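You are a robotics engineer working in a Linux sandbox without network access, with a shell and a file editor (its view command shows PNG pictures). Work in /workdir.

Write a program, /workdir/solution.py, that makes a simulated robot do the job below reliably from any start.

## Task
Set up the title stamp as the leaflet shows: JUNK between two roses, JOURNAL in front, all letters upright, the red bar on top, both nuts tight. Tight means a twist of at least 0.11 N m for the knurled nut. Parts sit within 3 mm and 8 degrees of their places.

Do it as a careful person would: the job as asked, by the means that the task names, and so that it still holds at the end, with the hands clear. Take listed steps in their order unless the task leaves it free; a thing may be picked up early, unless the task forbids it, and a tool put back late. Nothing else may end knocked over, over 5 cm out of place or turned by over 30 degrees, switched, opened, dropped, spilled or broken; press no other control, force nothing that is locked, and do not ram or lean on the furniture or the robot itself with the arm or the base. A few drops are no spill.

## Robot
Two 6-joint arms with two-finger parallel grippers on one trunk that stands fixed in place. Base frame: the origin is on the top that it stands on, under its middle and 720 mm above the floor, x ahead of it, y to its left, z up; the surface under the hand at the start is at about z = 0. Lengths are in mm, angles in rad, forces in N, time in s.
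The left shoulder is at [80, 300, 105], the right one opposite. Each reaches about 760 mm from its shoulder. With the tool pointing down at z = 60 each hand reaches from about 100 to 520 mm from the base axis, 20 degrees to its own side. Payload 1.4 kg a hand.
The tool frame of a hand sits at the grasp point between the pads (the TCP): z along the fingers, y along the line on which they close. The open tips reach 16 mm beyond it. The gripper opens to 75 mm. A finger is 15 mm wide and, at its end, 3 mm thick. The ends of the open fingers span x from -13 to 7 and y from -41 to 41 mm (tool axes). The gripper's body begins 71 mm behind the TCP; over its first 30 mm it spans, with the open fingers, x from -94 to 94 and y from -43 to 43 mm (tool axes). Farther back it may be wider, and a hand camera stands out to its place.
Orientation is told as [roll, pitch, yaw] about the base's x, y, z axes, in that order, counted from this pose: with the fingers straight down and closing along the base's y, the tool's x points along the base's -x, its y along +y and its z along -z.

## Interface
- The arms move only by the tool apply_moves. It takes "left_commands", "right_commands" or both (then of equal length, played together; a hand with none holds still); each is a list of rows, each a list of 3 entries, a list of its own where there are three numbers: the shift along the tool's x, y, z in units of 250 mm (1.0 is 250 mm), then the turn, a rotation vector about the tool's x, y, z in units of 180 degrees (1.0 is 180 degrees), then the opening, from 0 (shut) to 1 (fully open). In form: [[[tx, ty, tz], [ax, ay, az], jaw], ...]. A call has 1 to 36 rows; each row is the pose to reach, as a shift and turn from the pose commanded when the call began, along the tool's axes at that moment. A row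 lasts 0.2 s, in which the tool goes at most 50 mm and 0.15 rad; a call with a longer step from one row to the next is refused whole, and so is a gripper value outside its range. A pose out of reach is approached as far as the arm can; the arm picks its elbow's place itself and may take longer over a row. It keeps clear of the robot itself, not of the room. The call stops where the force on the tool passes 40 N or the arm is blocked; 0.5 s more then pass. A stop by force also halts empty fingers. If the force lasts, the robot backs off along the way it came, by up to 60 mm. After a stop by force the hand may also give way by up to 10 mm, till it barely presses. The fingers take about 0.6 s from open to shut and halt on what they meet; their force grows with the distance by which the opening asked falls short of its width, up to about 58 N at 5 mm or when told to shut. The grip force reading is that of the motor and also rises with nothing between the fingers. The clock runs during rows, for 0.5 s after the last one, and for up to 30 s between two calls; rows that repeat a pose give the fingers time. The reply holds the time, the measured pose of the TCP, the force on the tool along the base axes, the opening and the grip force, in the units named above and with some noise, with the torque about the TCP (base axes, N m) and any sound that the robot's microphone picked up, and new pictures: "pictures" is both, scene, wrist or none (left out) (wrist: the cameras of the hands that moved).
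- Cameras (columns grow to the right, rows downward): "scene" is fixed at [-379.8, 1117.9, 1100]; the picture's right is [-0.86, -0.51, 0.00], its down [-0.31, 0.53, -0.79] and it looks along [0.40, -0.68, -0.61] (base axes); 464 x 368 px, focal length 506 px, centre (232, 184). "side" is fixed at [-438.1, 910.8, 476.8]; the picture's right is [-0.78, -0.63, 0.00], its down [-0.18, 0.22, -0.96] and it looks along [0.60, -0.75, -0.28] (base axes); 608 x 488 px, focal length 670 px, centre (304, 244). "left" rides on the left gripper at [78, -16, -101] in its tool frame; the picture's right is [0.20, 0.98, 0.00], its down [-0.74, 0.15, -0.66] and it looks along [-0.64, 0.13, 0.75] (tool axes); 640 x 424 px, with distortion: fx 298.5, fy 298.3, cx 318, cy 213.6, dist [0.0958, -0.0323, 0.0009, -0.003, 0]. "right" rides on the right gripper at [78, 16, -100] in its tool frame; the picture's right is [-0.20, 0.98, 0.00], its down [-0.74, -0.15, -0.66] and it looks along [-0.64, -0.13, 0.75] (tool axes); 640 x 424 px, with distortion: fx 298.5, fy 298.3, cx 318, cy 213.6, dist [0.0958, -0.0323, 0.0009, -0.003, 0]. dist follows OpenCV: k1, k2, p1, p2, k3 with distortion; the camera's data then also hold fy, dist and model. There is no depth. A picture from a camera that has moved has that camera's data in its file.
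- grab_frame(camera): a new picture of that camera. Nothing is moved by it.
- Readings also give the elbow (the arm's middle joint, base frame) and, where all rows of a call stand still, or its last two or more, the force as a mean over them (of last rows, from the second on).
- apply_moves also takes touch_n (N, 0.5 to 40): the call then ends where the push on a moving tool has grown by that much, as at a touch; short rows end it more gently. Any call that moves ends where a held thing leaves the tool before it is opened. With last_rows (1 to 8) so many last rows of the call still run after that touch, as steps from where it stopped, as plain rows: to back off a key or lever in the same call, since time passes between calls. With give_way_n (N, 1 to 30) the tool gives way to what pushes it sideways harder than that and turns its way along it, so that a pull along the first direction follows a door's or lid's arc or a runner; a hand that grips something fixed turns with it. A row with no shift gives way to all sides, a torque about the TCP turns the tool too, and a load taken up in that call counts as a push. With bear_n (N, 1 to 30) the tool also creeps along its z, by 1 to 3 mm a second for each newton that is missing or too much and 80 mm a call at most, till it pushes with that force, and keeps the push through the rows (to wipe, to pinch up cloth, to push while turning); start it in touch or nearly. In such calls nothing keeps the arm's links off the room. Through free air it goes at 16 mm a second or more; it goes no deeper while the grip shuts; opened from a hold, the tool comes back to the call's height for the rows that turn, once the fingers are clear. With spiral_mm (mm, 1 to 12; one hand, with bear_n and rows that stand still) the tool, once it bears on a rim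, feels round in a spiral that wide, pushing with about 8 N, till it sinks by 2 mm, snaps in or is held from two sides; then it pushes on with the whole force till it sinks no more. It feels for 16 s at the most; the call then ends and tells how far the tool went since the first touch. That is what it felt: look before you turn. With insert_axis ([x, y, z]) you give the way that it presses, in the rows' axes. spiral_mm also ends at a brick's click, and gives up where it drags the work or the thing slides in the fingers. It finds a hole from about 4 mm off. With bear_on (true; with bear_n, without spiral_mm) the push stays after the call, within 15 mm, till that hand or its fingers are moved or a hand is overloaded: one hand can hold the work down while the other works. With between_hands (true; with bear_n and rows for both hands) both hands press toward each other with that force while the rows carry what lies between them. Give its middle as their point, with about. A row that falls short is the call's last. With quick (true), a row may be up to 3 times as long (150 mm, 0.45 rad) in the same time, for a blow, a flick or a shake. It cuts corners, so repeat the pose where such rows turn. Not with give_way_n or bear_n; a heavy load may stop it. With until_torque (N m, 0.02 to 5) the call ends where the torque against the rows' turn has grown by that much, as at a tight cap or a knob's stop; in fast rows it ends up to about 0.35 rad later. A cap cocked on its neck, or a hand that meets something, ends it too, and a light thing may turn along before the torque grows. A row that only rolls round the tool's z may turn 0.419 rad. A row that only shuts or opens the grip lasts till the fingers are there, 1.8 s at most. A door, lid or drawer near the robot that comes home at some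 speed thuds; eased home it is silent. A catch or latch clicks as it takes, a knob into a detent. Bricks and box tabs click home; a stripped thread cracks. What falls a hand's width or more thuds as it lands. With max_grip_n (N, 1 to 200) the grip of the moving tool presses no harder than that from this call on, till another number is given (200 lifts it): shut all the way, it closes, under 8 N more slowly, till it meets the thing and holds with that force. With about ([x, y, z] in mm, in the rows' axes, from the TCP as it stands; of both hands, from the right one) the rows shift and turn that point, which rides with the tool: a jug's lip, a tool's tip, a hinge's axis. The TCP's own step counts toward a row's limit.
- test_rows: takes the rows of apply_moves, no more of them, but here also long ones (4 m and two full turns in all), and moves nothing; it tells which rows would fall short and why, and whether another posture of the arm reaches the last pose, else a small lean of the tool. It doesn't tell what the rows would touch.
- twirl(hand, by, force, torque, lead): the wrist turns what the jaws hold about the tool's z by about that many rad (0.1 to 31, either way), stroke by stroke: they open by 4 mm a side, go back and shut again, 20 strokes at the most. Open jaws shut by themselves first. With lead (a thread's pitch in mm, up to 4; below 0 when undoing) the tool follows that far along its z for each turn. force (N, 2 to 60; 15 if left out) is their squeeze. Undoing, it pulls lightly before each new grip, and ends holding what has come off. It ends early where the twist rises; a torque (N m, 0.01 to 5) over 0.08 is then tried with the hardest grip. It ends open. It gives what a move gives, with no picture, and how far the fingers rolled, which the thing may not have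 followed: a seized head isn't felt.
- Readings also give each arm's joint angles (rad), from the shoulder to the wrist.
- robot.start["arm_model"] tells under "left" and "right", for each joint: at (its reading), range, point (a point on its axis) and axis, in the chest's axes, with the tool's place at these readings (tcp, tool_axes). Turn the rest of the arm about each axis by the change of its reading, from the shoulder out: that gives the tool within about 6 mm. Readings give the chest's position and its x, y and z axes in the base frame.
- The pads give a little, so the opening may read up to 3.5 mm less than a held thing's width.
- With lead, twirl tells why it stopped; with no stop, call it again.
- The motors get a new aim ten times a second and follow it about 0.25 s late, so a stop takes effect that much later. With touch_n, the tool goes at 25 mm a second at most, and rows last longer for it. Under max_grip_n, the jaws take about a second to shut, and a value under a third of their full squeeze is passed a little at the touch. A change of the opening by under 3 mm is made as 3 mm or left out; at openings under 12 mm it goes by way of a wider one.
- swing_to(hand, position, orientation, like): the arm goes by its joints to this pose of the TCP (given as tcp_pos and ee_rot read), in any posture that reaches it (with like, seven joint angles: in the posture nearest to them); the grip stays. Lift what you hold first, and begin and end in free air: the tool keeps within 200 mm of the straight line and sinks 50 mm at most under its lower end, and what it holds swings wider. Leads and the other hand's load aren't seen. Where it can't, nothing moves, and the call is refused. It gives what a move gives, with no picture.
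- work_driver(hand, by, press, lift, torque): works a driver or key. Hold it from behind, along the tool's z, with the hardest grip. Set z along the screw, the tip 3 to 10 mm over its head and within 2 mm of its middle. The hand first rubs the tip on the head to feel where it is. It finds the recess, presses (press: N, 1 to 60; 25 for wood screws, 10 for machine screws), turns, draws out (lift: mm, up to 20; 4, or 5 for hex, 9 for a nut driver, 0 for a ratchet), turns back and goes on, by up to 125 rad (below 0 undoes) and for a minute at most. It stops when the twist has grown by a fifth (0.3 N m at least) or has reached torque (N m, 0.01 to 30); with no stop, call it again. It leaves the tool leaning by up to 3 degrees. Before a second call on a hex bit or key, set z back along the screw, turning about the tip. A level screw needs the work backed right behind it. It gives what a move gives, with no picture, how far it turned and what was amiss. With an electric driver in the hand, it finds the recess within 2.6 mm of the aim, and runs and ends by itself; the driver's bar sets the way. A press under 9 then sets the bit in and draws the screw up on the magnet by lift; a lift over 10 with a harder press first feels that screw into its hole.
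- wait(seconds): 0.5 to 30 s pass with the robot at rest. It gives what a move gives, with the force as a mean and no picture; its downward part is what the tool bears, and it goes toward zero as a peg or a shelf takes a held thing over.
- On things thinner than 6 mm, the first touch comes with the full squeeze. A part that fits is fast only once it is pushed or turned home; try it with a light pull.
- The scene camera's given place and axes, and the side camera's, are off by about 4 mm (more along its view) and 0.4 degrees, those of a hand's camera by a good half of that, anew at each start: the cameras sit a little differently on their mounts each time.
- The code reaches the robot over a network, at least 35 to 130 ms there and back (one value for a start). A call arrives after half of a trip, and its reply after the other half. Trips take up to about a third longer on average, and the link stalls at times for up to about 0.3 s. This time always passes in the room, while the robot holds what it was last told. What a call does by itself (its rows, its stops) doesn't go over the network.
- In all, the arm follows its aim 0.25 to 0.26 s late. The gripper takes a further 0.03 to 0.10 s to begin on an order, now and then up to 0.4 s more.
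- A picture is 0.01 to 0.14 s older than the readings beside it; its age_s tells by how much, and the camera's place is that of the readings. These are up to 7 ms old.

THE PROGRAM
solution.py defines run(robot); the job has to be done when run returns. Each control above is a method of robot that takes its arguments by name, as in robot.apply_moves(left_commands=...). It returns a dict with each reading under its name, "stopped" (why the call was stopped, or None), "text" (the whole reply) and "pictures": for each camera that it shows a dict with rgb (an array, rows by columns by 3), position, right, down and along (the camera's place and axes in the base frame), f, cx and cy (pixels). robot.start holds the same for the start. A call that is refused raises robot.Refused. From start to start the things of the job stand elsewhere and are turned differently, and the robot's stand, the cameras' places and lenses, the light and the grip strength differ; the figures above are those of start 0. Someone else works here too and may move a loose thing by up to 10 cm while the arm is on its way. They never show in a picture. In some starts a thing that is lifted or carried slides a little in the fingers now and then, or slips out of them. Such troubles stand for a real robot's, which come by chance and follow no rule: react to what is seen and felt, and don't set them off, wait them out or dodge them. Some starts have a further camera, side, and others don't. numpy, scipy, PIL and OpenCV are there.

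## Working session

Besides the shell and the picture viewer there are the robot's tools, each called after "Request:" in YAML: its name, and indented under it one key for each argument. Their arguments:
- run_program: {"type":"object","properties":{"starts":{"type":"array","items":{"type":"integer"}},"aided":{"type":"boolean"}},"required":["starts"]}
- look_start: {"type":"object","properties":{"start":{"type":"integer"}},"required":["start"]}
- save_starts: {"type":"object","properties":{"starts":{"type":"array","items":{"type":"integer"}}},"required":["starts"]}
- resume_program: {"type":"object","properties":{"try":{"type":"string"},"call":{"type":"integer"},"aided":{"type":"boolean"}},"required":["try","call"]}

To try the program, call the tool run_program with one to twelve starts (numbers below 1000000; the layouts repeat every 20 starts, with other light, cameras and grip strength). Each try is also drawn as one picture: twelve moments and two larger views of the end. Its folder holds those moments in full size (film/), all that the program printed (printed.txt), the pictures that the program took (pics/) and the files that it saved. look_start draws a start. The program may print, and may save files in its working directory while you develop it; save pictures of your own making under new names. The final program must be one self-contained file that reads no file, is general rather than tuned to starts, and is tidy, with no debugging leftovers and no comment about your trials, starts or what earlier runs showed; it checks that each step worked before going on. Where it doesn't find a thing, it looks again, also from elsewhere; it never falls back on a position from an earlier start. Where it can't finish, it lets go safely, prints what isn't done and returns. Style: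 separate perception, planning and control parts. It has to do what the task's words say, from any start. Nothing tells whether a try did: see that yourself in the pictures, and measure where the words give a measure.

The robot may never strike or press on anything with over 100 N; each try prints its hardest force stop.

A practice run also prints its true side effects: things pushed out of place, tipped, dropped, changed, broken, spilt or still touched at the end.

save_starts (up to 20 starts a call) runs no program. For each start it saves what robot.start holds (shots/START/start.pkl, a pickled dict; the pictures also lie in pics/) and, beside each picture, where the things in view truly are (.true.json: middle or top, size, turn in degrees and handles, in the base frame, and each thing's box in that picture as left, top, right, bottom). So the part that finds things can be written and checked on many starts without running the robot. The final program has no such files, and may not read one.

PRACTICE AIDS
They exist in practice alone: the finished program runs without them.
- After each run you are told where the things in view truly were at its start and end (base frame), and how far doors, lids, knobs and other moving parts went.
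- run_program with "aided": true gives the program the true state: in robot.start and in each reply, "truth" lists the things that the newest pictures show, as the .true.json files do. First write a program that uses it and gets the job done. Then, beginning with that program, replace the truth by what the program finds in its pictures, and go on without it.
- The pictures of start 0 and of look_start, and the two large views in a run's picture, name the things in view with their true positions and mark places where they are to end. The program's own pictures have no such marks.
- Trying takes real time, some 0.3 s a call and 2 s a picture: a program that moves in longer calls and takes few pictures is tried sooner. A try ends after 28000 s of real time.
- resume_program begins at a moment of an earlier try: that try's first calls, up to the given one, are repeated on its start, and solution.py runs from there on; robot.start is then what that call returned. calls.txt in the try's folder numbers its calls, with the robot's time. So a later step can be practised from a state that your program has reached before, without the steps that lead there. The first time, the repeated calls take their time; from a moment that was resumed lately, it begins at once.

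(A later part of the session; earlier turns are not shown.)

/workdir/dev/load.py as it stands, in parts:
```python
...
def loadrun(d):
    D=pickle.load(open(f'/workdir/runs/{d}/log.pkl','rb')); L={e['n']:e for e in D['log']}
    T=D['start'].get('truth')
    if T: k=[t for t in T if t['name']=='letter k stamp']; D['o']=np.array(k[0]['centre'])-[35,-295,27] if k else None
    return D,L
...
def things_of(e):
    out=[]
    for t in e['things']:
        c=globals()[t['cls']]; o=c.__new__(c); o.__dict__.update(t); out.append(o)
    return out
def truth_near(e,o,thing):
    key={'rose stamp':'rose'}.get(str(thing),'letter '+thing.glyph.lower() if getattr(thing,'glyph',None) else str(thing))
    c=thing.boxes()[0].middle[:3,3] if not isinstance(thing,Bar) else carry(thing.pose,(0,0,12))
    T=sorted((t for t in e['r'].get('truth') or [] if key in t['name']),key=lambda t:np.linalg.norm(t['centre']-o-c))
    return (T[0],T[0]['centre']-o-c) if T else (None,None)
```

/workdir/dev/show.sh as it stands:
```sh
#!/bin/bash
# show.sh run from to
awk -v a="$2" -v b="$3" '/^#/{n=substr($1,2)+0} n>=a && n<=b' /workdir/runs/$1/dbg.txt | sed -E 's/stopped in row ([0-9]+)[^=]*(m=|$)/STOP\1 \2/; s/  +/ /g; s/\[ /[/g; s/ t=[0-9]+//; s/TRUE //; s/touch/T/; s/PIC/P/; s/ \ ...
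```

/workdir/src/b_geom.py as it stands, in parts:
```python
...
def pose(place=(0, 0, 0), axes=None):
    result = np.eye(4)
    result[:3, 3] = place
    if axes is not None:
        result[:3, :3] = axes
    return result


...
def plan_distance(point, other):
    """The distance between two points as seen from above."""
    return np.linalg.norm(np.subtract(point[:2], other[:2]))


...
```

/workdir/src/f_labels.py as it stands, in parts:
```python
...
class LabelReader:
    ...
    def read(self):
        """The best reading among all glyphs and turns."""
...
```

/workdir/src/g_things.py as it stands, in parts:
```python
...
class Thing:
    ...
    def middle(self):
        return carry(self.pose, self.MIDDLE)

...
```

```bash
cd /workdir && grep -n "^== knurled" runs/022_start51/dbg.txt | cut -c1-200; dev/show.sh 022_start51 455 530 200 | cut -c1-150; dev/show.sh 022_start51 665 720 200 | cut -c1-150; cat dev/dbg.py
```

```text
316:== knurled nut left [115.1 145.   17. ] -> [-0.  82.1 70.5] tilt 0>0 slant 0>0 w24+14 cost 2.0 holder [-0.   0.1  0. ] wall 711
464:== knurled nut right [ 105.1 -155.8   17. ] -> [ -1.  -82.8  70.5] tilt 0>0 slant 0>0 w24+14 cost 1.6 holder [-0.7 -0.8 -0.2] wall 1093
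#455 r T P [-2.8 -84.8 86.8] y=30 [-0.1 0.1] F=[0.8,0.1,0.8] w=23.0 m=[-2.5 -84.6 68.7] d=[-0.6 -0.4 0.8] tilt 0 vs 0
#456 r T P [-2. -83.9 85.7] y=30 [-0.1 0.2] F=[-2.2,-1.6,-0.8] w=23.0 m=[-1.7 -83.7 67.5] d=[-0.3 -0.3 -0.] tilt 0 vs 0
#457 r T P [-1.3 -83.2 84.3] y=30 [-0. -0.1] F=[-0.8,-0.6,-1.0] w=23.0 m=[-0.9 -83. 66.1] d=[-0.1 -0. 0.4] tilt 0 vs 0
#458 r T P [-1.3 -83.3 84.8] y=30 [-0. -0.1] F=[1.3,0.9,-2.1] w=23.0 m=[-0.9 -83. 66.7] d=[-0.1 0. 0.8] tilt 0 vs 0
#459 r T P [-1.3 -83.3 85.3] y=30 [0. -0.2] F=[0.4,-0.3,-1.4] w=23.0 m=[-0.9 -83. 67.1] d=[-0.1 0. 0.4] tilt 1 vs 0
#460 r T P [-1.5 -82.8 85.9] y=29 [0. -0.2] F=[0.6,-0.7,-1.1] w=23.0 m=[-1.1 -82.5 67.8] d=[0.1 -0.5 0.7] tilt 1 vs 0
#461 r T P [-2.6 -82.8 87.3] y=29 [-0. -0.1] F=[-1.3,-1.6,-1.2] w=23.0 m=[-2.2 -82.6 69.1] d=[0.2 -0.4 0.4] tilt 0 vs 0
#462 r T P [-3.8 -83.7 82.] y=29 [0. -0.1] F=[-2.0,-1.4,-0.3] w=23.0 STOP2 m=[-3.4 -83.5 63.9] d=[0.4 -0.5 0.6] tilt 4 vs 0
#463 r P [-1.1 -81.9 108.2] y=29 [0. -0.1] F=[-1.1,-0.6,-1.7] w=23.0 m=[-0.7 -81.7 90.1] d=[-0.3 -0.3 1.4] tilt 4 vs 0
#464 r T P [-3.2 -84.3 86.6] y=29 [-0. 0.1] F=[0.9,0.8,1.1] w=23.0 m=[-2.9 -84.1 68.4] d=[-0.2 0.1 1.1] tilt 4 vs 0
#465 r T P [-2. -83.2 85.7] y=29 [-0. 0.1] F=[-2.1,-0.7,-0.9] w=23.0 m=[-1.6 -83. 67.5] d=[-0.4 0. 1.] tilt 4 vs 0
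#466 r T P [-0.9 -82.8 77.8] y=29 [-0. -0.1] F=[0.0,1.4,0.0] w=23.0 m=[-0.5 -82.6 59.7] d=[-0.5 -0.4 0.8] tilt 4 vs 0
#467 r [-1.4 -82.5 76.9] y=29 [-0. 0.] F=[0.6,0.1,0.9] w=34.0 
#468 r P [-0.2 -82.5 102.7] y=29 [-0.1 0.1] F=[0.3,1.5,-1.6] w=34.0 
#469 r P [1.5 -84. 99.2] y=130 [0.2 -0.1] F=[0.7,-0.1,0.2] w=34.0 
#470 r T P [-0.7 -84.2 79.6] y=131 [-0.1 -0.1] F=[-0.9,-0.6,-0.8] w=34.0 
#471 r [-2. -83.2 79.] y=131 [-0.3 -0.] F=[0.0,0.8,-0.2] w=22.8 
#472 r bear_ [-0.3 -82.7 76.1] y=-46 [-2.1 0.3] F=[2.0,-1.1,4.7] w=22.1 
#473 r [4.4 -79.9 75.4] y=-46 [-0.8 0.] F=[-0.8,-0.8,0.9] w=34.0 
#474 r P [-0.7 -84.5 77.] y=129 [0.2 -0.] F=[1.7,1.3,0.6] w=34.0 
#475 r T P [3.5 -81.7 80.3] y=131 [-0.6 -0.1] F=[-1.1,-1.0,-0.2] w=34.0 
#476 r T P [4.9 -83.3 79.4] y=131 [-0.3 -0.1] F=[-0.6,1.0,0.6] w=34.0 
#477 r T P [5.4 -84. 79.1] y=130 [-0.2 0.3] F=[-0.5,0.7,1.3] w=34.0 
#478 r T P [5.3 -84. 79.1] y=130 [-0.1 0.2] F=[-0.5,-0.9,0.3] w=34.0 
#479 r [1.2 -85.7 78.1] y=130 [0.6 0.5] F=[1.1,0.9,2.7] w=23.2 
#480 r bear_ [-1.3 -80.8 76.4] y=-46 [-2.9 1.5] F=[-0.8,1.7,4.5] w=23.0 
#481 r [5.5 -81.1 74.9] y=-47 [-2.1 0.5] F=[-1.2,-1.0,0.7] w=34.0 
#482 r P [4.2 -84.7 75.2] y=129 [0.3 0.2] F=[2.1,2.8,-0.1] w=34.0 
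#483 r T P [7.9 -84.1 78.] y=130 [-0.5 0.8] F=[0.7,0.8,-0.7] w=34.0 
#484 r T P [7.8 -84.1 79.2] y=130 [-0.7 0.8] F=[-0.9,0.8,0.1] w=34.0 
#485 r T P [7.8 -84.1 79.2] y=130 [-0.7 0.8] F=[-1.7,-1.4,-0.6] w=34.0 
#486 r T P [7.9 -84.1 79.3] y=130 [-0.7 0.8] F=[-1.1,-0.9,0.3] w=34.0 
#487 r [3.2 -86.9 78.8] y=130 [0.4 0.9] F=[-1.2,-0.9,-0.4] w=23.0 
#488 r until [-0.3 -80.7 79.4] y=-45 [-3. 1.6] F=[-4.8,0.4,0.0] w=21.9 
#489 r [6.8 -80.4 78.4] y=-46 [-1.6 0.5] F=[0.1,-0.1,1.5] w=34.0 
#490 r P [5.1 -80. 77.7] y=129 [-0.7 -0.3] F=[1.0,0.9,0.5] w=33.8 
#491 r T P [8. -83. 79.] y=130 [-0.5 0.5] F=[0.0,1.3,-0.8] w=33.8 
#492 r T P [8.2 -83.1 79.1] y=130 [-0.5 0.5] F=[-1.0,1.2,-1.7] w=33.8 
#493 r T P [8.2 -83.2 79.1] y=130 [-0.5 0.5] F=[-0.3,1.4,-0.5] w=33.8 
#494 r T P [9.4 -84.6 79.3] y=130 [-0.7 0.8] F=[0.0,-0.1,-1.2] w=33.8 
#495 r [3.7 -87.8 79.1] y=130 [0.4 1.1] F=[-0.4,-0.1,-0.6] w=21.9 
#496 r until [-0.5 -78.4 80.2] y=-46 [-2.5 2.7] F=[-4.2,2.5,-0.2] w=21.9 
#497 r [9. -82.8 78.1] y=-46 [-1.6 -0.3] F=[-0.2,0.3,1.1] w=34.0 
#498 r P [2.8 -76.9 76.5] y=128 [-0.6 -2.1] F=[1.2,2.0,0.0] w=33.8 
#499 r T P [12.9 -87.9 81.2] y=130 [-0.8 2.7] F=[-1.5,-1.3,-0.8] w=33.8 
#500 r T P [11.5 -86.4 78.9] y=130 [-0.8 1.9] F=[1.4,2.5,0.0] w=33.8 
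#501 r T P [10.2 -84.9 79.] y=130 [-0.8 1.3] F=[-2.1,-2.3,-0.1] w=33.8 
#502 r T P [9.7 -84.2 78.1] y=130 [-0.8 0.9] F=[-0.5,-0.7,0.2] w=33.8 
#503 r [3.2 -86.8 77.] y=130 [0.4 1.1] F=[0.6,-0.1,2.8] w=21.9 
#504 r until [-0.8 -79.3 76.9] y=-46 [-2.8 2.3] F=[-5.7,0.2,-0.6] w=21.9 
#505 r [6.2 -79.5 75.7] y=-46 [-1.7 0.7] F=[-2.4,0.1,0.1] w=34.0 
#506 r P [5.5 -79.5 76.] y=128 [-0.9 -0.9] F=[1.0,1.5,0.4] w=33.8 
#507 r T P [8. -82. 78.6] y=131 [-0.6 0.4] F=[-0.6,-0.4,-1.5] w=33.8 
#508 r T P [8.6 -82.5 79.2] y=130 [-0.5 0.7] F=[-1.1,-1.6,-1.5] w=33.8 
#509 r T P [8.9 -82.8 79.2] y=130 [-0.4 0.7] F=[0.4,1.6,0.7] w=33.8 
#510 r T P [9. -83. 77.4] y=131 [-0.6 0.7] F=[0.5,1.6,0.8] w=33.8 
#511 r [3.3 -85.7 77.3] y=130 [0.5 1.] F=[-2.5,-4.0,-0.4] w=21.9 
#512 r until [-0.6 -77.9 78.] y=-46 [-2.7 2.4] F=[-2.7,1.8,0.5] w=21.9 
#513 r [8.4 -81.3 76.] y=-46 [-1.7 -0.2] F=[1.2,0.9,0.7] w=34.0 
#514 r P [4.5 -78.1 75.9] y=128 [-0.4 -1.3] F=[-0.3,1.8,-0.7] w=33.8 
#515 r T P [10.6 -84.9 79.3] y=131 [-0.4 1.5] F=[-0.3,0.8,-1.4] w=33.8 
#516 r T P [10.6 -85. 79.2] y=131 [-0.8 1.4] F=[-0.4,-1.1,-1.3] w=33.8 
#517 r T P [10.5 -84.9 78.1] y=131 [-0.9 1.3] F=[1.6,0.4,0.0] w=33.8 
#518 r T P [9.8 -84. 78.1] y=130 [-0.7 1.1] F=[-1.8,-2.6,-1.0] w=33.8 
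#519 r [3.4 -86.9 77.5] y=130 [0.6 1.4] F=[1.1,-1.1,3.3] w=21.9 
#520 r until [-0.8 -79.1 77.7] y=-46 [-2.9 1.8] F=[-2.5,1.9,0.4] w=21.9 
#521 r [6.5 -79.2 76.3] y=-46 [-1.8 0.4] F=[-1.3,0.0,0.4] w=34.0 
#522 r P [4.7 -77.7 76.2] y=129 [-0.5 -1.] F=[0.9,2.4,-0.2] w=33.8 
#523 r T P [8.4 -81.7 78.4] y=131 [-0.6 0.6] F=[-0.3,0.5,-0.4] w=33.8 
#524 r T P [8.7 -82.2 78.7] y=131 [-0.6 0.7] F=[0.2,1.6,0.8] w=33.8 
#525 r T P [9.5 -83.1 78.9] y=130 [-0.7 0.7] F=[0.9,1.5,1.5] w=33.8 
#526 r T P [9.5 -83.1 78.7] y=130 [-0.7 0.7] F=[1.6,0.7,1.5] w=33.8 
#527 r [3.7 -86.5 77.6] y=130 [0.5 1.] F=[-0.4,-0.4,1.4] w=21.9 
#528 r until [-0.2 -78.2 78.7] y=-46 [-2.9 2.4] F=[-2.8,3.7,-0.1] w=21.9 
#529 r [9.2 -82. 77.2] y=-46 [-1.6 -0.4] F=[0.4,1.7,0.9] w=34.0 
#530 r P [6.2 -79.8 77.1] y=127 [-0.3 -0.5] F=[1.0,2.7,-0.4] w=33.8 
#665 r T P [2.9 -81.8 75.7] y=130 [-0. -0.3] F=[-0.3,0.4,-0.8] w=32.9 
#666 r [-0.4 -81.9 75.5] y=130 [0.4 -0.2] F=[-2.2,-1.5,-0.2] w=21.9 
#667 r bear_ [1.3 -81.7 74.1] y=-46 [-2.6 0.9] F=[0.5,-0.1,3.5] w=21.9 
#668 r [6.1 -79.1 72.6] y=-47 [-1.3 0.3] F=[0.7,0.2,0.2] w=34.0 
#669 r P [3.6 -84.5 73.6] y=129 [0.3 -0.2] F=[1.8,1.6,-0.1] w=33.8 
#670 r T P [7.2 -81.4 76.1] y=130 [-0.5 0.1] F=[-0.2,0.1,-0.1] w=33.8 
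#671 r T P [6.8 -81.8 75.5] y=130 [-0.5 0.2] F=[1.6,1.5,0.0] w=33.8 
#672 r T P [7.2 -82.2 75.6] y=130 [-0.5 0.4] F=[-1.1,-1.2,-0.3] w=33.8 
#673 r T P [7.2 -82.1 75.7] y=130 [-0.5 0.4] F=[-0.6,-0.5,-1.5] w=33.8 
#674 r [2.1 -84.8 75.3] y=130 [0.5 0.9] F=[-0.5,-1.8,0.7] w=23.2 
#675 r until [1.9 -81.7 74.9] y=-45 [-3.3 0.8] F=[-1.9,0.4,1.6] w=21.9 
#676 r [7.6 -80. 74.1] y=-46 [-2. -0.2] F=[-0.5,0.6,1.4] w=34.0 
#677 r P [7.6 -82.1 75.9] y=129 [-0.2 0.5] F=[-0.1,0.5,0.1] w=33.8 
#678 r T P [7.6 -82.7 74.6] y=131 [-0.4 0.6] F=[-0.3,0.5,-0.6] w=33.8 
#679 r T P [7.7 -82.7 74.7] y=131 [-0.4 0.6] F=[0.0,0.8,-0.9] w=33.8 
#680 r T P [8. -82.4 74.8] y=131 [-0.5 0.6] F=[0.2,-0.4,-0.7] w=33.8 
#681 r T P [8.3 -81.9 75.3] y=131 [-0.6 0.6] F=[-0.4,-0.9,-1.8] w=33.8 
#682 r [2.5 -85. 75.2] y=130 [0.5 0.6] F=[0.5,1.8,2.0] w=21.9 
#683 r until [0.6 -80.4 75.] y=-46 [-2.7 1.4] F=[-1.6,2.3,-0.1] w=21.9 
#684 r [7.4 -79.9 74.1] y=-46 [-1.5 0.4] F=[-1.5,-0.2,-0.5] w=33.8 
#685 r P [6.5 -80.8 75.3] y=128 [-0.5 -0.2] F=[1.5,0.9,0.9] w=33.8 
#686 r T P [7.4 -82.4 74.7] y=131 [-0.4 0.5] F=[2.5,1.5,1.5] w=33.8 
#687 r T P [7.6 -82.2 74.5] y=131 [-0.6 0.4] F=[1.7,2.2,0.6] w=33.8 
#688 r T P [7.7 -82. 74.7] y=131 [-0.6 0.5] F=[-1.0,-1.8,-0.8] w=33.8 
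#689 r T P [7.6 -82.1 74.7] y=130 [-0.6 0.4] F=[-0.5,-1.5,0.5] w=33.8 
#690 r [2.3 -84.7 74.2] y=130 [0.4 0.7] F=[-1.4,-1.0,0.4] w=23.0 
#691 r until [1.6 -81.4 74.4] y=-46 [-2.8 0.9] F=[-0.7,0.4,1.6] w=22.1 
#692 r [8.1 -80.5 74.3] y=-47 [-1.6 -0.] F=[-0.6,0.5,0.3] w=34.0 
#693 r P [7.8 -81.9 74.6] y=128 [-0.4 0.4] F=[2.2,2.7,1.1] w=34.0 
#694 r T P [7.9 -82.7 74.5] y=131 [-0.7 0.5] F=[-2.0,-1.7,-0.9] w=34.0 
#695 r T P [8.2 -82.4 75.3] y=131 [-0.7 0.5] F=[-0.5,-1.8,-0.8] w=34.0 
#696 r T P [8. -82.2 74.2] y=131 [-0.6 0.6] F=[0.9,-0.6,1.2] w=34.0 
#697 r T P [8. -82.3 74.2] y=131 [-0.6 0.6] F=[0.1,-0.3,0.8] w=34.0 
#698 r [3.1 -85.4 73.3] y=130 [0.6 0.9] F=[0.4,1.0,1.7] w=22.5 
#699 r until [0.9 -80.4 72.4] y=-46 [-3. 1.2] F=[-3.4,-1.1,0.4] w=22.1 
#700 r [7.5 -79.8 71.4] y=-46 [-1.8 0.2] F=[-1.2,0.0,0.3] w=34.3 
#701 r P [7.1 -81.5 72.2] y=128 [-0.3 0.4] F=[2.0,2.5,0.0] w=34.0 
#702 r T P [7.7 -81.2 73.7] y=131 [-0.5 0.5] F=[1.2,0.6,-0.4] w=34.0 
#703 r T P [7.8 -81.4 74.7] y=131 [-0.6 0.5] F=[-0.1,0.4,0.0] w=34.0 
#704 r T P [8.3 -81.9 74.5] y=131 [-0.6 0.5] F=[-1.2,-0.7,-0.4] w=34.0 
#705 r T P [8. -82.3 73.8] y=131 [-0.5 0.5] F=[-0.3,2.1,1.1] w=34.0 
#706 r [2.5 -84.9 71.7] y=130 [0.5 0.7] F=[-1.5,-1.7,-0.3] w=21.9 
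#707 r until [-4.1 -81.4 72.9] y=-9 [-1.7 3.] F=[-2.2,-0.6,-0.8] w=22.3 STOP8 
#708 r [-2.7 -80.7 72.4] y=-9 [-1.8 2.7] F=[-2.8,-1.9,-1.3] w=34.3 
#709 r P [0.2 -90.8 74.7] y=131 [1.8 0.6] F=[2.2,2.1,1.7] w=34.3 
#710 r T P [-1. -81.1 73.2] y=131 [0.5 -0.7] F=[0.6,1.0,0.8] w=34.3 
#711 r T P [-0.9 -81.6 71.9] y=131 [0.2 -0.6] F=[1.6,2.1,0.1] w=34.3 
#712 r T P [0.7 -81.7 73.9] y=130 [-0.1 0.] F=[-0.3,-1.0,-1.1] w=34.3 
#713 r [-1.1 -81.8 73.6] y=130 [-0.2 0.2] F=[1.2,1.6,1.2] w=21.6 
#714 r until [-1.4 -81.8 73.7] y=128 [0.3 0.4] F=[-0.7,-1.6,-0.1] w=21.6 STOP4 
#715 r [-1.5 -81.7 73.7] y=128 [0.3 0.5] F=[-0.5,-0.5,0.1] w=33.6 
#716 r P [0.6 -82.1 73.7] y=131 [0.5 0.3] F=[1.1,1.8,0.7] w=33.6 
#717 r P [0.8 -81.8 101.5] y=131 [0.5 0.4] F=[-0.2,0.6,-1.4] w=33.6 
#718 r [-68. -308.3 139.6] y=-2 [-0.1 -0.1] F=[-0.3,0.8,-0.7] w=33.6 
#719 r [-68.2 -309.1 139.9] y=-2 [-0. -0.2] F=[0.2,0.3,-0.3] w=33.6 
END wall 1898 cpu 87


# ---- development only ----
import pickle as _pickle, traceback as _tb, time as _time
LOG = []
_F = open("dbg.txt", "w") if __name__ != "__main__" else None
np.set_printoptions(suppress=True, linewidth=200, precision=1)
def dbg(*a):
    print(*a, file=_F, flush=True)
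def _fmt(t): return np.r_[t[:3], np.degrees(t[3:])]
_O = [None]; _T0 = _time.time()
class _Spy:
    def __init__(s, robot):
        s.robot = robot; s.start = robot.start; s.Refused = robot.Refused; s.old = []
        if 'REPLAY' in globals():
            D = _pickle.load(open(f'/workdir/runs/{REPLAY[0]}/log.pkl', 'rb')); s.start = D['start']; s.old = D['log'][:REPLAY[1]]
        T = [t for t in s.start.get('truth', []) if 'stamp' in t['name']]
        if T:
            c = np.array([t['centre'] for t in T]); k = [t for t in T if t['name'] == 'letter k stamp']
            _O[0] = np.array(k[0]['centre']) - [35, -295, 27] if k else None
    def __getattr__(s, name):
        def f(**kw):
            if _time.time() - _T0 > globals().get('CAP', 2700): raise RuntimeError('wall time cap')
            if len(LOG) < len(s.old):
                r = dict(s.old[len(LOG)]['r']); r['pictures'] = {k: {**p, 'rgb': cv2.imdecode(p['rgb'], 1)} for k, p in r['pictures'].items()}
            else:
                r = getattr(s.robot, name)(**kw)
            e = dict(n=len(LOG) + 1, name=name, kw=kw, r={k: v for k, v in r.items() if k != 'pictures'})
            e['r']['pictures'] = {k: {**p, 'rgb': cv2.imencode('.png', p['rgb'])[1]} for k, p in r.get('pictures', {}).items()}
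            LOG.append(e)
            return r
        return f
def _truth_of(thing, r):
    T = r.get('truth')
    if not T or _O[0] is None: return ''
    key = {'rose stamp': 'rose'}.get(str(thing), 'letter ' + thing.glyph.lower() if getattr(thing, 'glyph', None) else str(thing))
    c = thing.boxes()[0].middle[:3, 3] if not isinstance(thing, Bar) else carry(thing.pose, (0, 0, 12))
    T = sorted((t for t in T if key in t['name']), key=lambda t: np.linalg.norm(t['centre'] - _O[0] - c))
    return f"TRUE d={T[0]['centre'] - _O[0] - c} tilt {T[0]['tilt']} vs {np.degrees(tilt_of(thing.pose)):.0f}" if T else 'TRUE -'
_call = Arm._play
def _logged_call(self, rows, look, kw):
    res = _call(self, rows, look, kw)
    e = LOG[-1]; r = self.reply; s = self.side
    e.update(side=s, tool=self.tool, command=self.command, camera=self.view.camera if look else None, mount=self.mount, grip=self.grip, holder=self.scene.holder.pose,
             load=str(self.load) if self.load else None, things=[copy.deepcopy(t.__dict__) | {'cls': type(t).__name__, 'held': t is self.load} for t in self.scene.things])
    up = self.tool[:3, :3] @ TOOL_DOWN; yaw = yaw_of(up)
    extra = {k: v for k, v in r.items() if not k.startswith(('left_', 'right_', 'chest', 'stopped')) and 'joints allow' not in k and k not in ('text', 'time', 'pictures', 'truth')}
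    opts = ''.join(' ' + k[:5] for k in ('touch_n', 'bear_n', 'spiral_mm', 'until_torque') if k in kw)
    dbg(f"#{e['n']} t={r['time']:.0f} {s[0]}{opts} {'PIC' if look else ''}{'' if not look or self.view.fitted else '(nofit)'} {self.tool[:3,3]} y={np.degrees(yaw):.0f} {np.degrees(turn_of(rotation((0,0,-yaw))@up))[:2]} "
        f"F={r[s+'_wrist_force']} w={r[s+'_width']} {(r['stopped'] or '')[:90]} {extra or ''} {'REACH' if 'reach' in r['text'] else ''}"
        + (f" m={carry(self.load.pose, HANDLING[type(self.load)].marks).ravel()} {_truth_of(self.load, r)}" if self.load and look else ''))
    return res
Arm._play = _logged_call
_init = Setback.__init__
def _setback(self, *a):
    _init(self, *a); dbg('SETBACK', *a)
Setback.__init__ = _setback
_transfer = Hands.transfer
def _logged_transfer(self, p):
    dbg(f'== {p.thing} {p.arm.side} {p.thing.pose[:3, 3]} -> {p.seat.goal(p.index)[:3, 3]} tilt {np.degrees(tilt_of(p.thing.pose)):.0f}>{np.degrees(tilt_of(p.seat.goal(p.index))):.0f} slant {np.degrees(slant_of(p.thing.pose @ p.grasp.pose)):.0f}>{np.degrees(slant_of(p.seat.goal(p.index) @ p.grasp.pose)):.0f} w{p.grasp.width:.0f}+{p.grasp.room} cost {p.cost:.1f} holder {_fmt(twist_to(np.eye(4), self.scene.holder.pose))[[0, 1, 5]]} wall {_time.time() - _T0:.0f}')
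    _transfer(self, p)
Hands.transfer = _logged_transfer
_add = Scene.add
def _logged_add(self, t):
    was = len(self.missing); _add(self, t)
    if was or len(LOG) > 14: dbg(f'NOTE found {t} at {t.middle()} tilt {np.degrees(tilt_of(t.pose)):.0f} missing {was}>{len(self.missing)}', _truth_of(t, LOG[-1]['r']))
Scene.add = _logged_add
_run = run
def run(robot):
    robot = _Spy(robot)
    try:
        _run(robot)
    except Exception:
        dbg(_tb.format_exc()); print(_tb.format_exc()[-300:])
    finally:
        dbg(f'END wall {_time.time() - _T0:.0f} cpu {_time.process_time():.0f}')
        _pickle.dump(dict(start=robot.start, log=LOG), open('log.pkl', 'wb'))
```

```bash
cd /workdir && cat > /tmp/v2.py <<'EOF'
import sys
exec(open('/workdir/dev/load.py').read())
D,L=loadrun(sys.argv[1])
for n in range(int(sys.argv[2]),int(sys.argv[3])):
    e=L[n]
    if 'tool' not in e: continue
    s=e['side']; T=things_of(e); nut=min((t for t in T if isinstance(t,Nut)),key=lambda t:plan_distance(t.middle(),e['tool'][:3,3]))
    rd=np.array(e['r'][s+'_tcp_pos']); cm=e['command'][:3,3]
    tr=truth_near(e,D['o'],nut)[0]
    print(n,'P' if e['camera'] is not None else ' ','tool',np.round(e['tool'][:3,3],1),'nut',np.round(nut.pose[:3,3],1),'holder',np.round(e['holder'][:2,3],1),'read',np.round(rd-D['o'],1),'cmd-read',np.round(cm-rd,1), '' if tr is None else (np.round(tr['centre']-D['o'],1),tr.get('turn')))
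EOF
OMP_NUM_THREADS=1 python3 /tmp/v2.py 022_start51 468 520 | cut -c1-220; cat src/d_kit.py
```

```text
468 P tool [ -0.2 -82.5 102.7] nut [ -1.4 -83.   70.5] holder [-0.4 -0.7] read [  2.2 -84.  104.6] cmd-read [-0.7 -0.6  1.8] (array([ -1., -83.,  65.]), None)
469 P tool [  1.5 -84.   99.2] nut [ -1.8 -83.   72.2] holder [-0.4 -0.7] read [  5.4 -76.7  99.1] cmd-read [-0.8 -0.3  0.1] (array([ -1., -83.,  65.]), None)
470 P tool [ -0.7 -84.2  79.6] nut [ -0.2 -83.1  71.6] holder [-0.1 -0.7] read [  2.6 -76.4  79.5] cmd-read [0.4 0.8 0.1] (array([ -1., -83.,  65.]), None)
471   tool [ -2.  -83.2  79. ] nut [ -0.1 -83.6  71.9] holder [-0.1 -0.8] read [  3.6 -76.   79.7] cmd-read [-0.6  0.4 -0.1] (array([ -1., -83.,  65.]), None)
472   tool [ -0.3 -82.7  76.1] nut [ -0.1 -83.6  71.9] holder [-0.1 -0.8] read [ -4.5 -80.5  78.8] cmd-read [0. 0. 0.] (array([ -1., -83.,  64.]), None)
473   tool [  4.4 -79.9  75.4] nut [ -0.1 -83.6  71.4] holder [-0.1 -0.8] read [  0.2 -77.5  77.9] cmd-read [-4.7 -3.   0.9] (array([ -1., -83.,  64.]), None)
474 P tool [ -0.7 -84.5  77. ] nut [ -0.1 -83.6  71.4] holder [-0.1 -0.8] read [  2.9 -76.8  77.1] cmd-read [-7.4 -3.7  1.7] (array([ -1., -83.,  64.]), None)
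475 P tool [  3.5 -81.7  80.3] nut [  0.1 -83.7  71.5] holder [-0.1 -0.7] read [  8.3 -75.   80.1] cmd-read [-7.5 -4.6  1.2] (array([ -1., -83.,  64.]), None)
476 P tool [  4.9 -83.3  79.4] nut [ -0.2 -83.5  71.1] holder [-0.  -0.8] read [  9.7 -76.5  79.3] cmd-read [-8.2 -4.9  0.9] (array([ -1., -83.,  64.]), None)
477 P tool [  5.4 -84.   79.1] nut [ -0.1 -83.5  71.2] holder [-0.1 -0.8] read [  9.2 -76.3  79. ] cmd-read [-7.5 -5.4  1.1] (array([ -1., -83.,  64.]), None)
478 P tool [  5.3 -84.   79.1] nut [ -0.2 -83.5  71.2] holder [-0.  -0.7] read [  8.7 -76.6  78.9] cmd-read [-8.  -4.7  1.2] (array([ -1., -83.,  64.]), None)
479   tool [  1.2 -85.7  78.1] nut [ -0.2 -83.5  71.2] holder [-0.  -0.7] read [  6.9 -78.7  78.6] cmd-read [-6.2 -2.6  1.5] (array([  0., -83.,  64.]), None)
480   tool [ -1.3 -80.8  76.4] nut [ -0.2 -83.5  71.2] holder [-0.  -0.7] read [ -5.4 -78.7  79.1] cmd-read [0. 0. 0.] (array([  0., -83.,  64.]), None)
481   tool [  5.5 -81.1  74.9] nut [ -0.2 -83.5  70.7] holder [-0.  -0.7] read [  1.4 -79.   77.3] cmd-read [-6.8  0.3  1.8] (array([  0., -83.,  64.]), None)
482 P tool [  4.2 -84.7  75.2] nut [ -0.2 -83.5  70.7] holder [-0.  -0.7] read [  8.2 -77.1  75.3] cmd-read [-13.6  -1.6   3.8] (array([  0., -83.,  64.]), None)
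483 P tool [  7.9 -84.1  78. ] nut [  0.4 -83.6  70.9] holder [ 0.1 -0.7] read [ 12.  -76.5  78. ] cmd-read [-10.6  -1.1   4.9] (array([  0., -83.,  64.]), None)
484 P tool [  7.8 -84.1  79.2] nut [  0.5 -83.4  70.7] holder [ 0.  -0.7] read [ 12.3 -76.8  79.2] cmd-read [-10.6  -0.1   4.4] (array([  0., -83.,  64.]), None)
485 P tool [  7.8 -84.1  79.2] nut [  0.3 -83.3  70.7] holder [ 0.1 -0.7] read [ 12.1 -76.2  79.3] cmd-read [-10.1   0.1   3.9] (array([  0., -83.,  64.]), None)
486 P tool [  7.9 -84.1  79.3] nut [  0.3 -83.3  70.6] holder [ 0.1 -0.7] read [ 12.2 -76.4  79.1] cmd-read [-10.5   1.1   3.6] (array([  0., -83.,  64.]), None)
487   tool [  3.2 -86.9  78.8] nut [  0.3 -83.3  70.6] holder [ 0.1 -0.7] read [  9.6 -79.9  79. ] cmd-read [-7.9  4.6  3.7] (array([  1., -83.,  64.]), None)
488   tool [ -0.3 -80.7  79.4] nut [  0.3 -83.3  70.6] holder [ 0.1 -0.7] read [ -3.5 -78.7  81.8] cmd-read [5.2 3.4 0.9] (array([  1., -83.,  64.]), None)
489   tool [  6.8 -80.4  78.4] nut [  0.3 -83.3  70.1] holder [ 0.1 -0.7] read [  3.6 -78.4  80.5] cmd-read [-1.9  3.1  2.2] (array([  1., -83.,  63.]), None)
490 P tool [  5.1 -80.   77.7] nut [  0.3 -83.3  70.1] holder [ 0.1 -0.7] read [ 10.4 -73.2  78.1] cmd-read [-8.7 -2.1  4.6] (array([  1., -83.,  64.]), None)
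491 P tool [  8. -83.  79.] nut [  1.1 -83.4  70.7] holder [ 0.3 -0.6] read [ 13.3 -76.5  79.1] cmd-read [-9.9 -2.   4.5] (array([  1., -83.,  64.]), None)
492 P tool [  8.2 -83.1  79.1] nut [  1.1 -83.3  70.7] holder [ 0.4 -0.5] read [ 13.4 -76.6  79.2] cmd-read [-9.9 -2.2  4.1] (array([  1., -83.,  64.]), None)
493 P tool [  8.2 -83.2  79.1] nut [  1.1 -83.2  70.6] holder [ 0.4 -0.5] read [ 13.4 -76.6  79.2] cmd-read [-9.9 -2.3  3.8] (array([  1., -83.,  64.]), None)
494 P tool [  9.4 -84.6  79.3] nut [  1.  -83.2  70.6] holder [ 0.4 -0.5] read [ 14.5 -77.7  79.4] cmd-read [-11.1  -1.2   3.1] (array([  1., -83.,  64.]), None)
495   tool [  3.7 -87.8  79.1] nut [  1.  -83.2  70.6] holder [ 0.4 -0.5] read [ 10.8 -81.6  79.4] cmd-read [-7.4  2.7  3.1] (array([  1., -83.,  64.]), None)
496   tool [ -0.5 -78.4  80.2] nut [  1.  -83.2  70.6] holder [ 0.4 -0.5] read [ -3.  -77.2  82.8] cmd-read [ 6.4 -1.7 -0.3] (array([  3., -82.,  65.]), None)
497   tool [  9.  -82.8  78.1] nut [  1.  -83.2  70.1] holder [ 0.4 -0.5] read [  6.4 -81.6  80.2] cmd-read [-3.   2.7  2.3] (array([  1., -83.,  63.]), None)
498 P tool [  2.8 -76.9  76.5] nut [  1.  -83.2  70.1] holder [ 0.4 -0.5] read [  9.6 -71.7  77.3] cmd-read [-6.2 -7.2  5.2] (array([  1., -83.,  64.]), None)
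499 P tool [ 12.9 -87.9  81.2] nut [  1.1 -83.3  70.7] holder [ 0.4 -0.5] read [ 17.  -80.7  81.1] cmd-read [-12.   -2.8   3.5] (array([  1., -83.,  64.]), None)
500 P tool [ 11.5 -86.4  78.9] nut [  0.6 -82.8  69.9] holder [ 0.3 -0.5] read [ 15.1 -78.3  78.5] cmd-read [-13.1  -0.    3. ] (array([  1., -83.,  64.]), None)
501 P tool [ 10.2 -84.9  79. ] nut [  0.9 -83.   70.2] holder [ 0.3 -0.5] read [ 14.1 -76.6  78.8] cmd-read [-12.5   1.6   2.2] (array([  1., -83.,  64.]), None)
502 P tool [  9.7 -84.2  78.1] nut [  1.  -83.2  70.4] holder [ 0.5 -0.5] read [ 13.6 -76.2  78. ] cmd-read [-11.7   2.9   2.5] (array([  1., -83.,  64.]), None)
503   tool [  3.2 -86.8  77. ] nut [  1.  -83.2  70.4] holder [ 0.5 -0.5] read [  9.3 -79.4  77.5] cmd-read [-7.4  6.1  3. ] (array([  1., -83.,  64.]), None)
504   tool [ -0.8 -79.3  76.9] nut [  1.  -83.2  70.4] holder [ 0.5 -0.5] read [ -4.2 -76.8  79.9] cmd-read [6.1 3.5 0.6] (array([  2., -82.,  64.]), None)
505   tool [  6.2 -79.5  75.7] nut [  1.  -83.2  69.9] holder [ 0.5 -0.5] read [  2.8 -76.9  78.4] cmd-read [-0.9  3.6  2.1] (array([  1., -82.,  63.]), None)
506 P tool [  5.5 -79.5  76. ] nut [  1.  -83.2  69.9] holder [ 0.5 -0.5] read [ 10.7 -72.1  76.5] cmd-read [-8.8 -1.2  4. ] (array([  1., -82.,  64.]), None)
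507 P tool [  8.  -82.   78.6] nut [  1.2 -82.9  70.5] holder [ 0.5 -0. ] read [ 13.2 -75.2  78.7] cmd-read [-10.   -1.4   4.3] (array([  1., -82.,  64.]), None)
508 P tool [  8.6 -82.5  79.2] nut [  1.  -82.6  70.3] holder [0.5 0.1] read [ 13.6 -75.6  79. ] cmd-read [-10.2  -1.6   3.8] (array([  1., -82.,  64.]), None)
509 P tool [  8.9 -82.8  79.2] nut [  1.  -82.5  70.3] holder [0.4 0.2] read [ 14.  -76.3  78.8] cmd-read [-10.9  -0.9   3.1] (array([  1., -82.,  64.]), None)
510 P tool [  9.  -83.   77.4] nut [  0.9 -82.4  70.1] holder [0.5 0.2] read [ 14.  -76.3  77.3] cmd-read [-10.7  -0.4   3.7] (array([  1., -82.,  64.]), None)
511   tool [  3.3 -85.7  77.3] nut [  0.9 -82.4  70.1] holder [0.5 0.2] read [ 10.3 -79.5  77.7] cmd-read [-7.   2.8  3.3] (array([  1., -82.,  64.]), None)
512   tool [ -0.6 -77.9  78. ] nut [  0.9 -82.4  70.1] holder [0.5 0.2] read [ -3.3 -76.5  80.7] cmd-read [ 6.6 -0.2  0.3] (array([  3., -82.,  64.]), None)
513   tool [  8.4 -81.3  76. ] nut [  0.9 -82.4  69.6] holder [0.5 0.2] read [  5.7 -79.9  78.3] cmd-read [-2.4  3.2  2.7] (array([  1., -82.,  63.]), None)
514 P tool [  4.5 -78.1  75.9] nut [  0.9 -82.4  69.6] holder [0.5 0.2] read [ 10.5 -72.1  76.3] cmd-read [-7.2 -4.6  4.7] (array([  1., -82.,  63.]), None)
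515 P tool [ 10.6 -84.9  79.3] nut [  1.1 -82.5  70.3] holder [0.6 0.3] read [ 15.7 -78.4  79.4] cmd-read [-11.3  -2.5   3.9] (array([  1., -82.,  63.]), None)
516 P tool [ 10.6 -85.   79.2] nut [  1.  -82.3  70. ] holder [0.5 0.3] read [ 15.3 -77.9  79.1] cmd-read [-11.9  -0.3   3.1] (array([  1., -82.,  63.]), None)
517 P tool [ 10.5 -84.9  78.1] nut [  0.9 -82.2  69.8] holder [0.5 0.3] read [ 14.8 -77.   78. ] cmd-read [-11.8   1.5   2.9] (array([  1., -82.,  63.]), None)
518 P tool [  9.8 -84.   78.1] nut [  0.9 -82.2  69.9] holder [0.5 0.3] read [ 13.6 -75.6  77.7] cmd-read [-11.2   2.8   3.2] (array([  1., -82.,  63.]), None)
519   tool [  3.4 -86.9  77.5] nut [  0.9 -82.2  69.9] holder [0.5 0.3] read [  9.6 -79.   77.7] cmd-read [-7.2  6.2  3.2] (array([  1., -82.,  63.]), None)
# ======================================================================================
# Perception: where the camera is
# ======================================================================================

TABLE = Box.standing(0, 0, (900, 900), 0, -50)
MAT = Box.standing(np.mean(MAT_X), 0, (np.ptp(MAT_X) / 2, MAT_Y[1]), MAT_Z, -50)
EASEL = Box(pose((EASEL_X, 0, 0)) @ turned((0, EASEL_LEAN, 0)) @ pose((50, 0, 150)), (50, 230, 190))
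STUD_BOXES = [Box.standing(0, y, (radius, radius), top) for y in (STUD_Y, -STUD_Y)
              for radius, top in ((SHOULDER_R, SHOULDER_Z), (THREAD_R, STUD_Z))]
WOODEN_BOXES = [Box.standing(*block) for block in BLOCKS] + [Box.standing(x, y, RACK_HALF, RACK_Z) for x, y in RACKS]
FIXED_BOXES = STUD_BOXES + WOODEN_BOXES + [Box.standing(0, 0, HOLDER_HALF, HOLDER_Z)]
GROUND = [TABLE, MAT]


def grid_edges():
    rows = []
    for x, y in itertools.product(GRID_X, GRID_Y):
        if x + 20 < MAT_X[1]:
            rows += edge_line((x, y, MAT_Z), (x + 20, y, MAT_Z), (0, 1, 0), LINE, 20)
        if y + 20 < MAT_Y[1]:
            rows += edge_line((x, y, MAT_Z), (x, y + 20, MAT_Z), (1, 0, 0), LINE, 20)
    return np.array(rows)


GRID_EDGES = grid_edges()


def kit_edges(view, holder, obstacles, with_grid=True):
    """The edges of the mat, the holder and the racks that the view should show."""
    eye = view.camera[:3, 3]
    parts = [edge_rectangle(np.mean(MAT_X), 0, MAT_Z, (np.ptp(MAT_X) / 2, MAT_Y[1]), BLUE, 14)]
    parts.append(moved_edges(holder.edges(eye), holder.pose))
    parts += [slab_edges(edge_rectangle(x, y, RACK_Z, RACK_HALF, WOOD), RACK_Z - MAT_Z, eye) for x, y in RACKS]
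    edges = np.concatenate(parts + [GRID_EDGES] * with_grid)
    edges = edges[np.linalg.norm(edges[:, :3] - eye, axis=1) < 2.0 * eye[2]]
    edges = edges[view.sees(edges[:, :3])]
    seen = np.ones(len(edges), bool)
    for end in (1, -1):
        seen &= view.sees(edges[:, :3] + end * edges[:, 3:6], FIXED_BOXES + list(obstacles))
    return edges[seen]


def fit_camera(view, prior, holder, obstacles, with_grid=True):
    """Moves view.camera, known to within the covariance `prior`, to where the picture was taken."""
    start = view.camera
    sight = view, kit_edges(view, holder, obstacles, with_grid), np.eye(4)
    fit = EdgeFit([sight], lambda x: inverse(nudged(start, x)), prior)
    view.camera = nudged(start, fit.values)
    return fit


def colour_tints(image):
    """How blue and how green each pixel is, whatever its brightness."""
    red, green, blue = np.moveaxis(image + 0.03, -1, 0)
    return np.stack([(blue - red) / (blue + red), 2 * (2 * green - red - blue) / (red + green + blue)], -1)


def find_kit(view):
    """Rough poses of the kit in the frame of the readings, by its colours; the best comes first."""
    cell, half = 2.5, 120
    centre = view.read[:2, 3] + 140 * view.read[:2, 2] / np.linalg.norm(view.read[:2, 2])
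    steps = np.arange(-half, half + 1) * cell
    ground = np.stack(np.broadcast_arrays(centre[0] + steps[:, None], centre[1] + steps, 14.0), -1)
    pixels = view.pixels(carry(inverse(view.read), ground))
    valid = view.shows(pixels) & (np.linalg.norm(ground - view.read[:3, 3], axis=-1) < 1.8 * view.read[2, 3])
    tints = colour_tints(sample(cv2.GaussianBlur(view.image, (0, 0), 1.2), pixels))
    tints = np.clip(tints - np.median(tints[valid], 0), -0.5, 0.5)
    tints = ((tints - tints[valid].mean(0)) * valid[..., None]).astype(np.float32)
    found = []
    across = np.arange(-half - 100, half + 101) * cell, np.arange(-half - 200, half + 201) * cell
    for yaw in np.radians(np.arange(-24, 25, 3)):
        x = np.abs(np.cos(yaw) * across[0][:, None] + np.sin(yaw) * across[1] - np.mean(MAT_X))
        y = np.abs(np.cos(yaw) * across[1] - np.sin(yaw) * across[0][:, None])
        along = np.cos(yaw) * across[0][:, None] + np.sin(yaw) * across[1]
        drawing = np.zeros(x.shape + (2,), np.float32) + np.float32((-0.3, 0))
        drawing[(x < np.ptp(MAT_X) / 2) & (y < MAT_Y[1])] = (0.3, 0)
        drawing[(np.abs(along) < HOLDER_HALF[0]) & (y < HOLDER_HALF[1])] = (0.05, 0.6)
        for rack_x, rack_y in RACKS:
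            drawing[(np.abs(along - rack_x) < RACK_HALF[0]) & (np.abs(y - abs(rack_y)) < RACK_HALF[1])] = (-0.3, 0)
        _, score, _, (column, row) = cv2.minMaxLoc(cv2.matchTemplate(drawing, tints, cv2.TM_CCORR))
        place = centre - cell * np.array([row - 100, column - 200])
        found.append((score, level_pose(*place, 0, yaw)))
    return [kit for _, kit in sorted(found, key=lambda entry: -entry[0])]


class Tracker:
    """Kalman filter for how one arm's readings differ from the truth.

    Its state: the kit's pose, each joint's offset and how that changes with the joint's angle,
    the camera's offset on its mount, and each joint's play, which is forgotten as the joint moves.
    """
    KIT, OFFSET, SLOPE, MOUNT, PLAY = (slice(6 * i, 6 * i + 6) for i in range(5))
    PLAY_SPREAD = np.radians([0.2, 0.15, 0.15, 0.2, 0.2, 0.3])

    def __init__(self, kinematics, kit):
        self.kinematics, self.kit = kinematics, kit
        self.angles = self.middle = kinematics.rest
        self.state = np.zeros(30)
        self.covariance = np.diag(np.r_[np.diag(spread((25, 25, 3), (0.3, 0.3, 4))), np.radians([1.5] * 6) ** 2,
                                        [0.008 ** 2] * 6, np.diag(spread(2.5, 0.3)), self.PLAY_SPREAD ** 2])

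    def correct(self, read, angles, state=None):
        """The true pose, in the kit frame, of something on the hand with this pose by the readings."""
        state = self.state if state is None else state
        error = state[self.OFFSET] + state[self.SLOPE] * (angles - self.middle) + state[self.PLAY]
        bend = self.kinematics.forward(angles + error) @ inverse(self.kinematics.forward(angles))
        return inverse(nudged(self.kit, state[self.KIT])) @ bend @ read

    def camera(self, read, angles, state=None):
        state = self.state if state is None else state
        return self.correct(read, angles, state) @ nudged(np.eye(4), state[self.MOUNT])

    def readings_for(self, camera, nominal):
        """The joint readings at which the camera has this pose, and their margin to the limits."""
        state = self.state
        tool = nudged(self.kit, state[self.KIT]) @ camera @ inverse(nominal @ nudged(np.eye(4), state[self.MOUNT]))
        angles = self.kinematics.solve(tool)
        if angles is None:
            return None, -1.0
        angles = angles - state[self.OFFSET] - state[self.SLOPE] * (angles - self.middle) - state[self.PLAY]
        return angles, self.kinematics.margin(angles)

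    def _linearised(self, read, angles):
        guess = self.camera(read, angles)
        columns = [twist_to(guess, self.camera(read, angles, self.state + d)) for d in 1e-4 * np.eye(30)]
        return guess, np.transpose(columns) / 1e-4

    def predict(self, read, angles):
        """The camera's likely pose at these readings, and its covariance."""
        keep = np.ones(30)
        keep[self.PLAY] = 0.8 * np.exp(-np.abs(angles - self.angles) / 0.03)
        self.state, self.angles = self.state * keep, angles
        self.covariance = self.covariance * np.outer(keep, keep)
        self.covariance[self.PLAY, self.PLAY] += np.diag((1 - keep[self.PLAY] ** 2) * self.PLAY_SPREAD ** 2)
        guess, jacobian = self._linearised(read, angles)
        return guess, jacobian @ self.covariance @ jacobian.T

    def learn(self, read, angles, camera, noise):
        before = self.state
        for _ in range(2):
            guess, jacobian = self._linearised(read, angles)
            gain = self.covariance @ jacobian.T @ np.linalg.inv(jacobian @ self.covariance @ jacobian.T + noise)
            self.state = before + gain @ (twist_to(guess, camera) + jacobian @ (self.state - before))
        self.covariance = self.covariance - gain @ jacobian @ self.covariance
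        self.covariance = (self.covariance + self.covariance.T) / 2


def lock_on(view, kinematics):
    """A tracker from a first view of the holder, or None if the kit isn't found in it."""
    best = None
    for kit in find_kit(view)[:3]:
        view.camera = inverse(kit) @ view.read
        lever = np.eye(6)
        lever[:3, 3:] = np.cross(np.eye(3), view.camera[:3, :3] @ (0, 0.3, -1) * view.camera[2, 3]).T
        fit = fit_camera(view, lever @ spread((4, 4, 7), (2.5, 2.5, 1.5)) @ lever.T, Holder(), [], with_grid=False)
        if fit.count and (best is None or fit.score > best[0].score):
            best = fit, kit, view.camera
    if best is None:
        return None
    fit, kit, view.camera = best
    pockets = fit.met[fit.edges[:, 9] == DARK]
    if fit.support < 0.6 or pockets.sum() < 30 or pockets.mean() < 0.7:
        return None
    fit = fit_camera(view, spread(2, 0.6), Holder(), [])
    tracker = Tracker(kinematics, kit)
    angles = view.angles[kinematics.joints]
    tracker.predict(view.read, angles)
    tracker.learn(view.read, angles, view.camera, 4 * fit.covariance + spread(0.1, 0.03))
    view.fitted = True
    return tracker


def locate(view, tracker, holder, obstacles):
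    """Sets view.camera from the readings and the picture; view.fitted tells if the picture helped.

    The grid looks the same one square off, so a fit counts only if the other edges bear it out.
    """
    angles = view.angles[tracker.kinematics.joints]
    guess, covariance = tracker.predict(view.read, angles)

    def search_near():
        fit = fit_camera(view, 2 * covariance + spread(0.5, 0.15), holder, obstacles)
        solid = fit.met[fit.edges[:, 9] != LINE]
        return fit.count >= 30 and fit.support >= 0.35 and (len(solid) < 15 or solid.mean() > 0.45) and fit

    def search_far():
        fit_camera(view, 4 * covariance + spread((7, 7, 1), 0.3), holder, obstacles, with_grid=False)
        fit = fit_camera(view, spread(1.5, 0.4), holder, obstacles)
        solid = fit.met[fit.edges[:, 9] != LINE]
        return fit.support >= 0.6 and solid.sum() >= 30 and solid.mean() > 0.7 and fit

    for search in (search_near, search_far) if covariance[:2, :2].trace() < 2.5 ** 2 else (search_far, search_near):
        view.camera = guess
        found = search()
        if found:
            tracker.learn(view.read, angles, view.camera, 4 * found.covariance + spread(0.1, 0.03))
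            view.fitted = True
            return
    view.camera = guess
```

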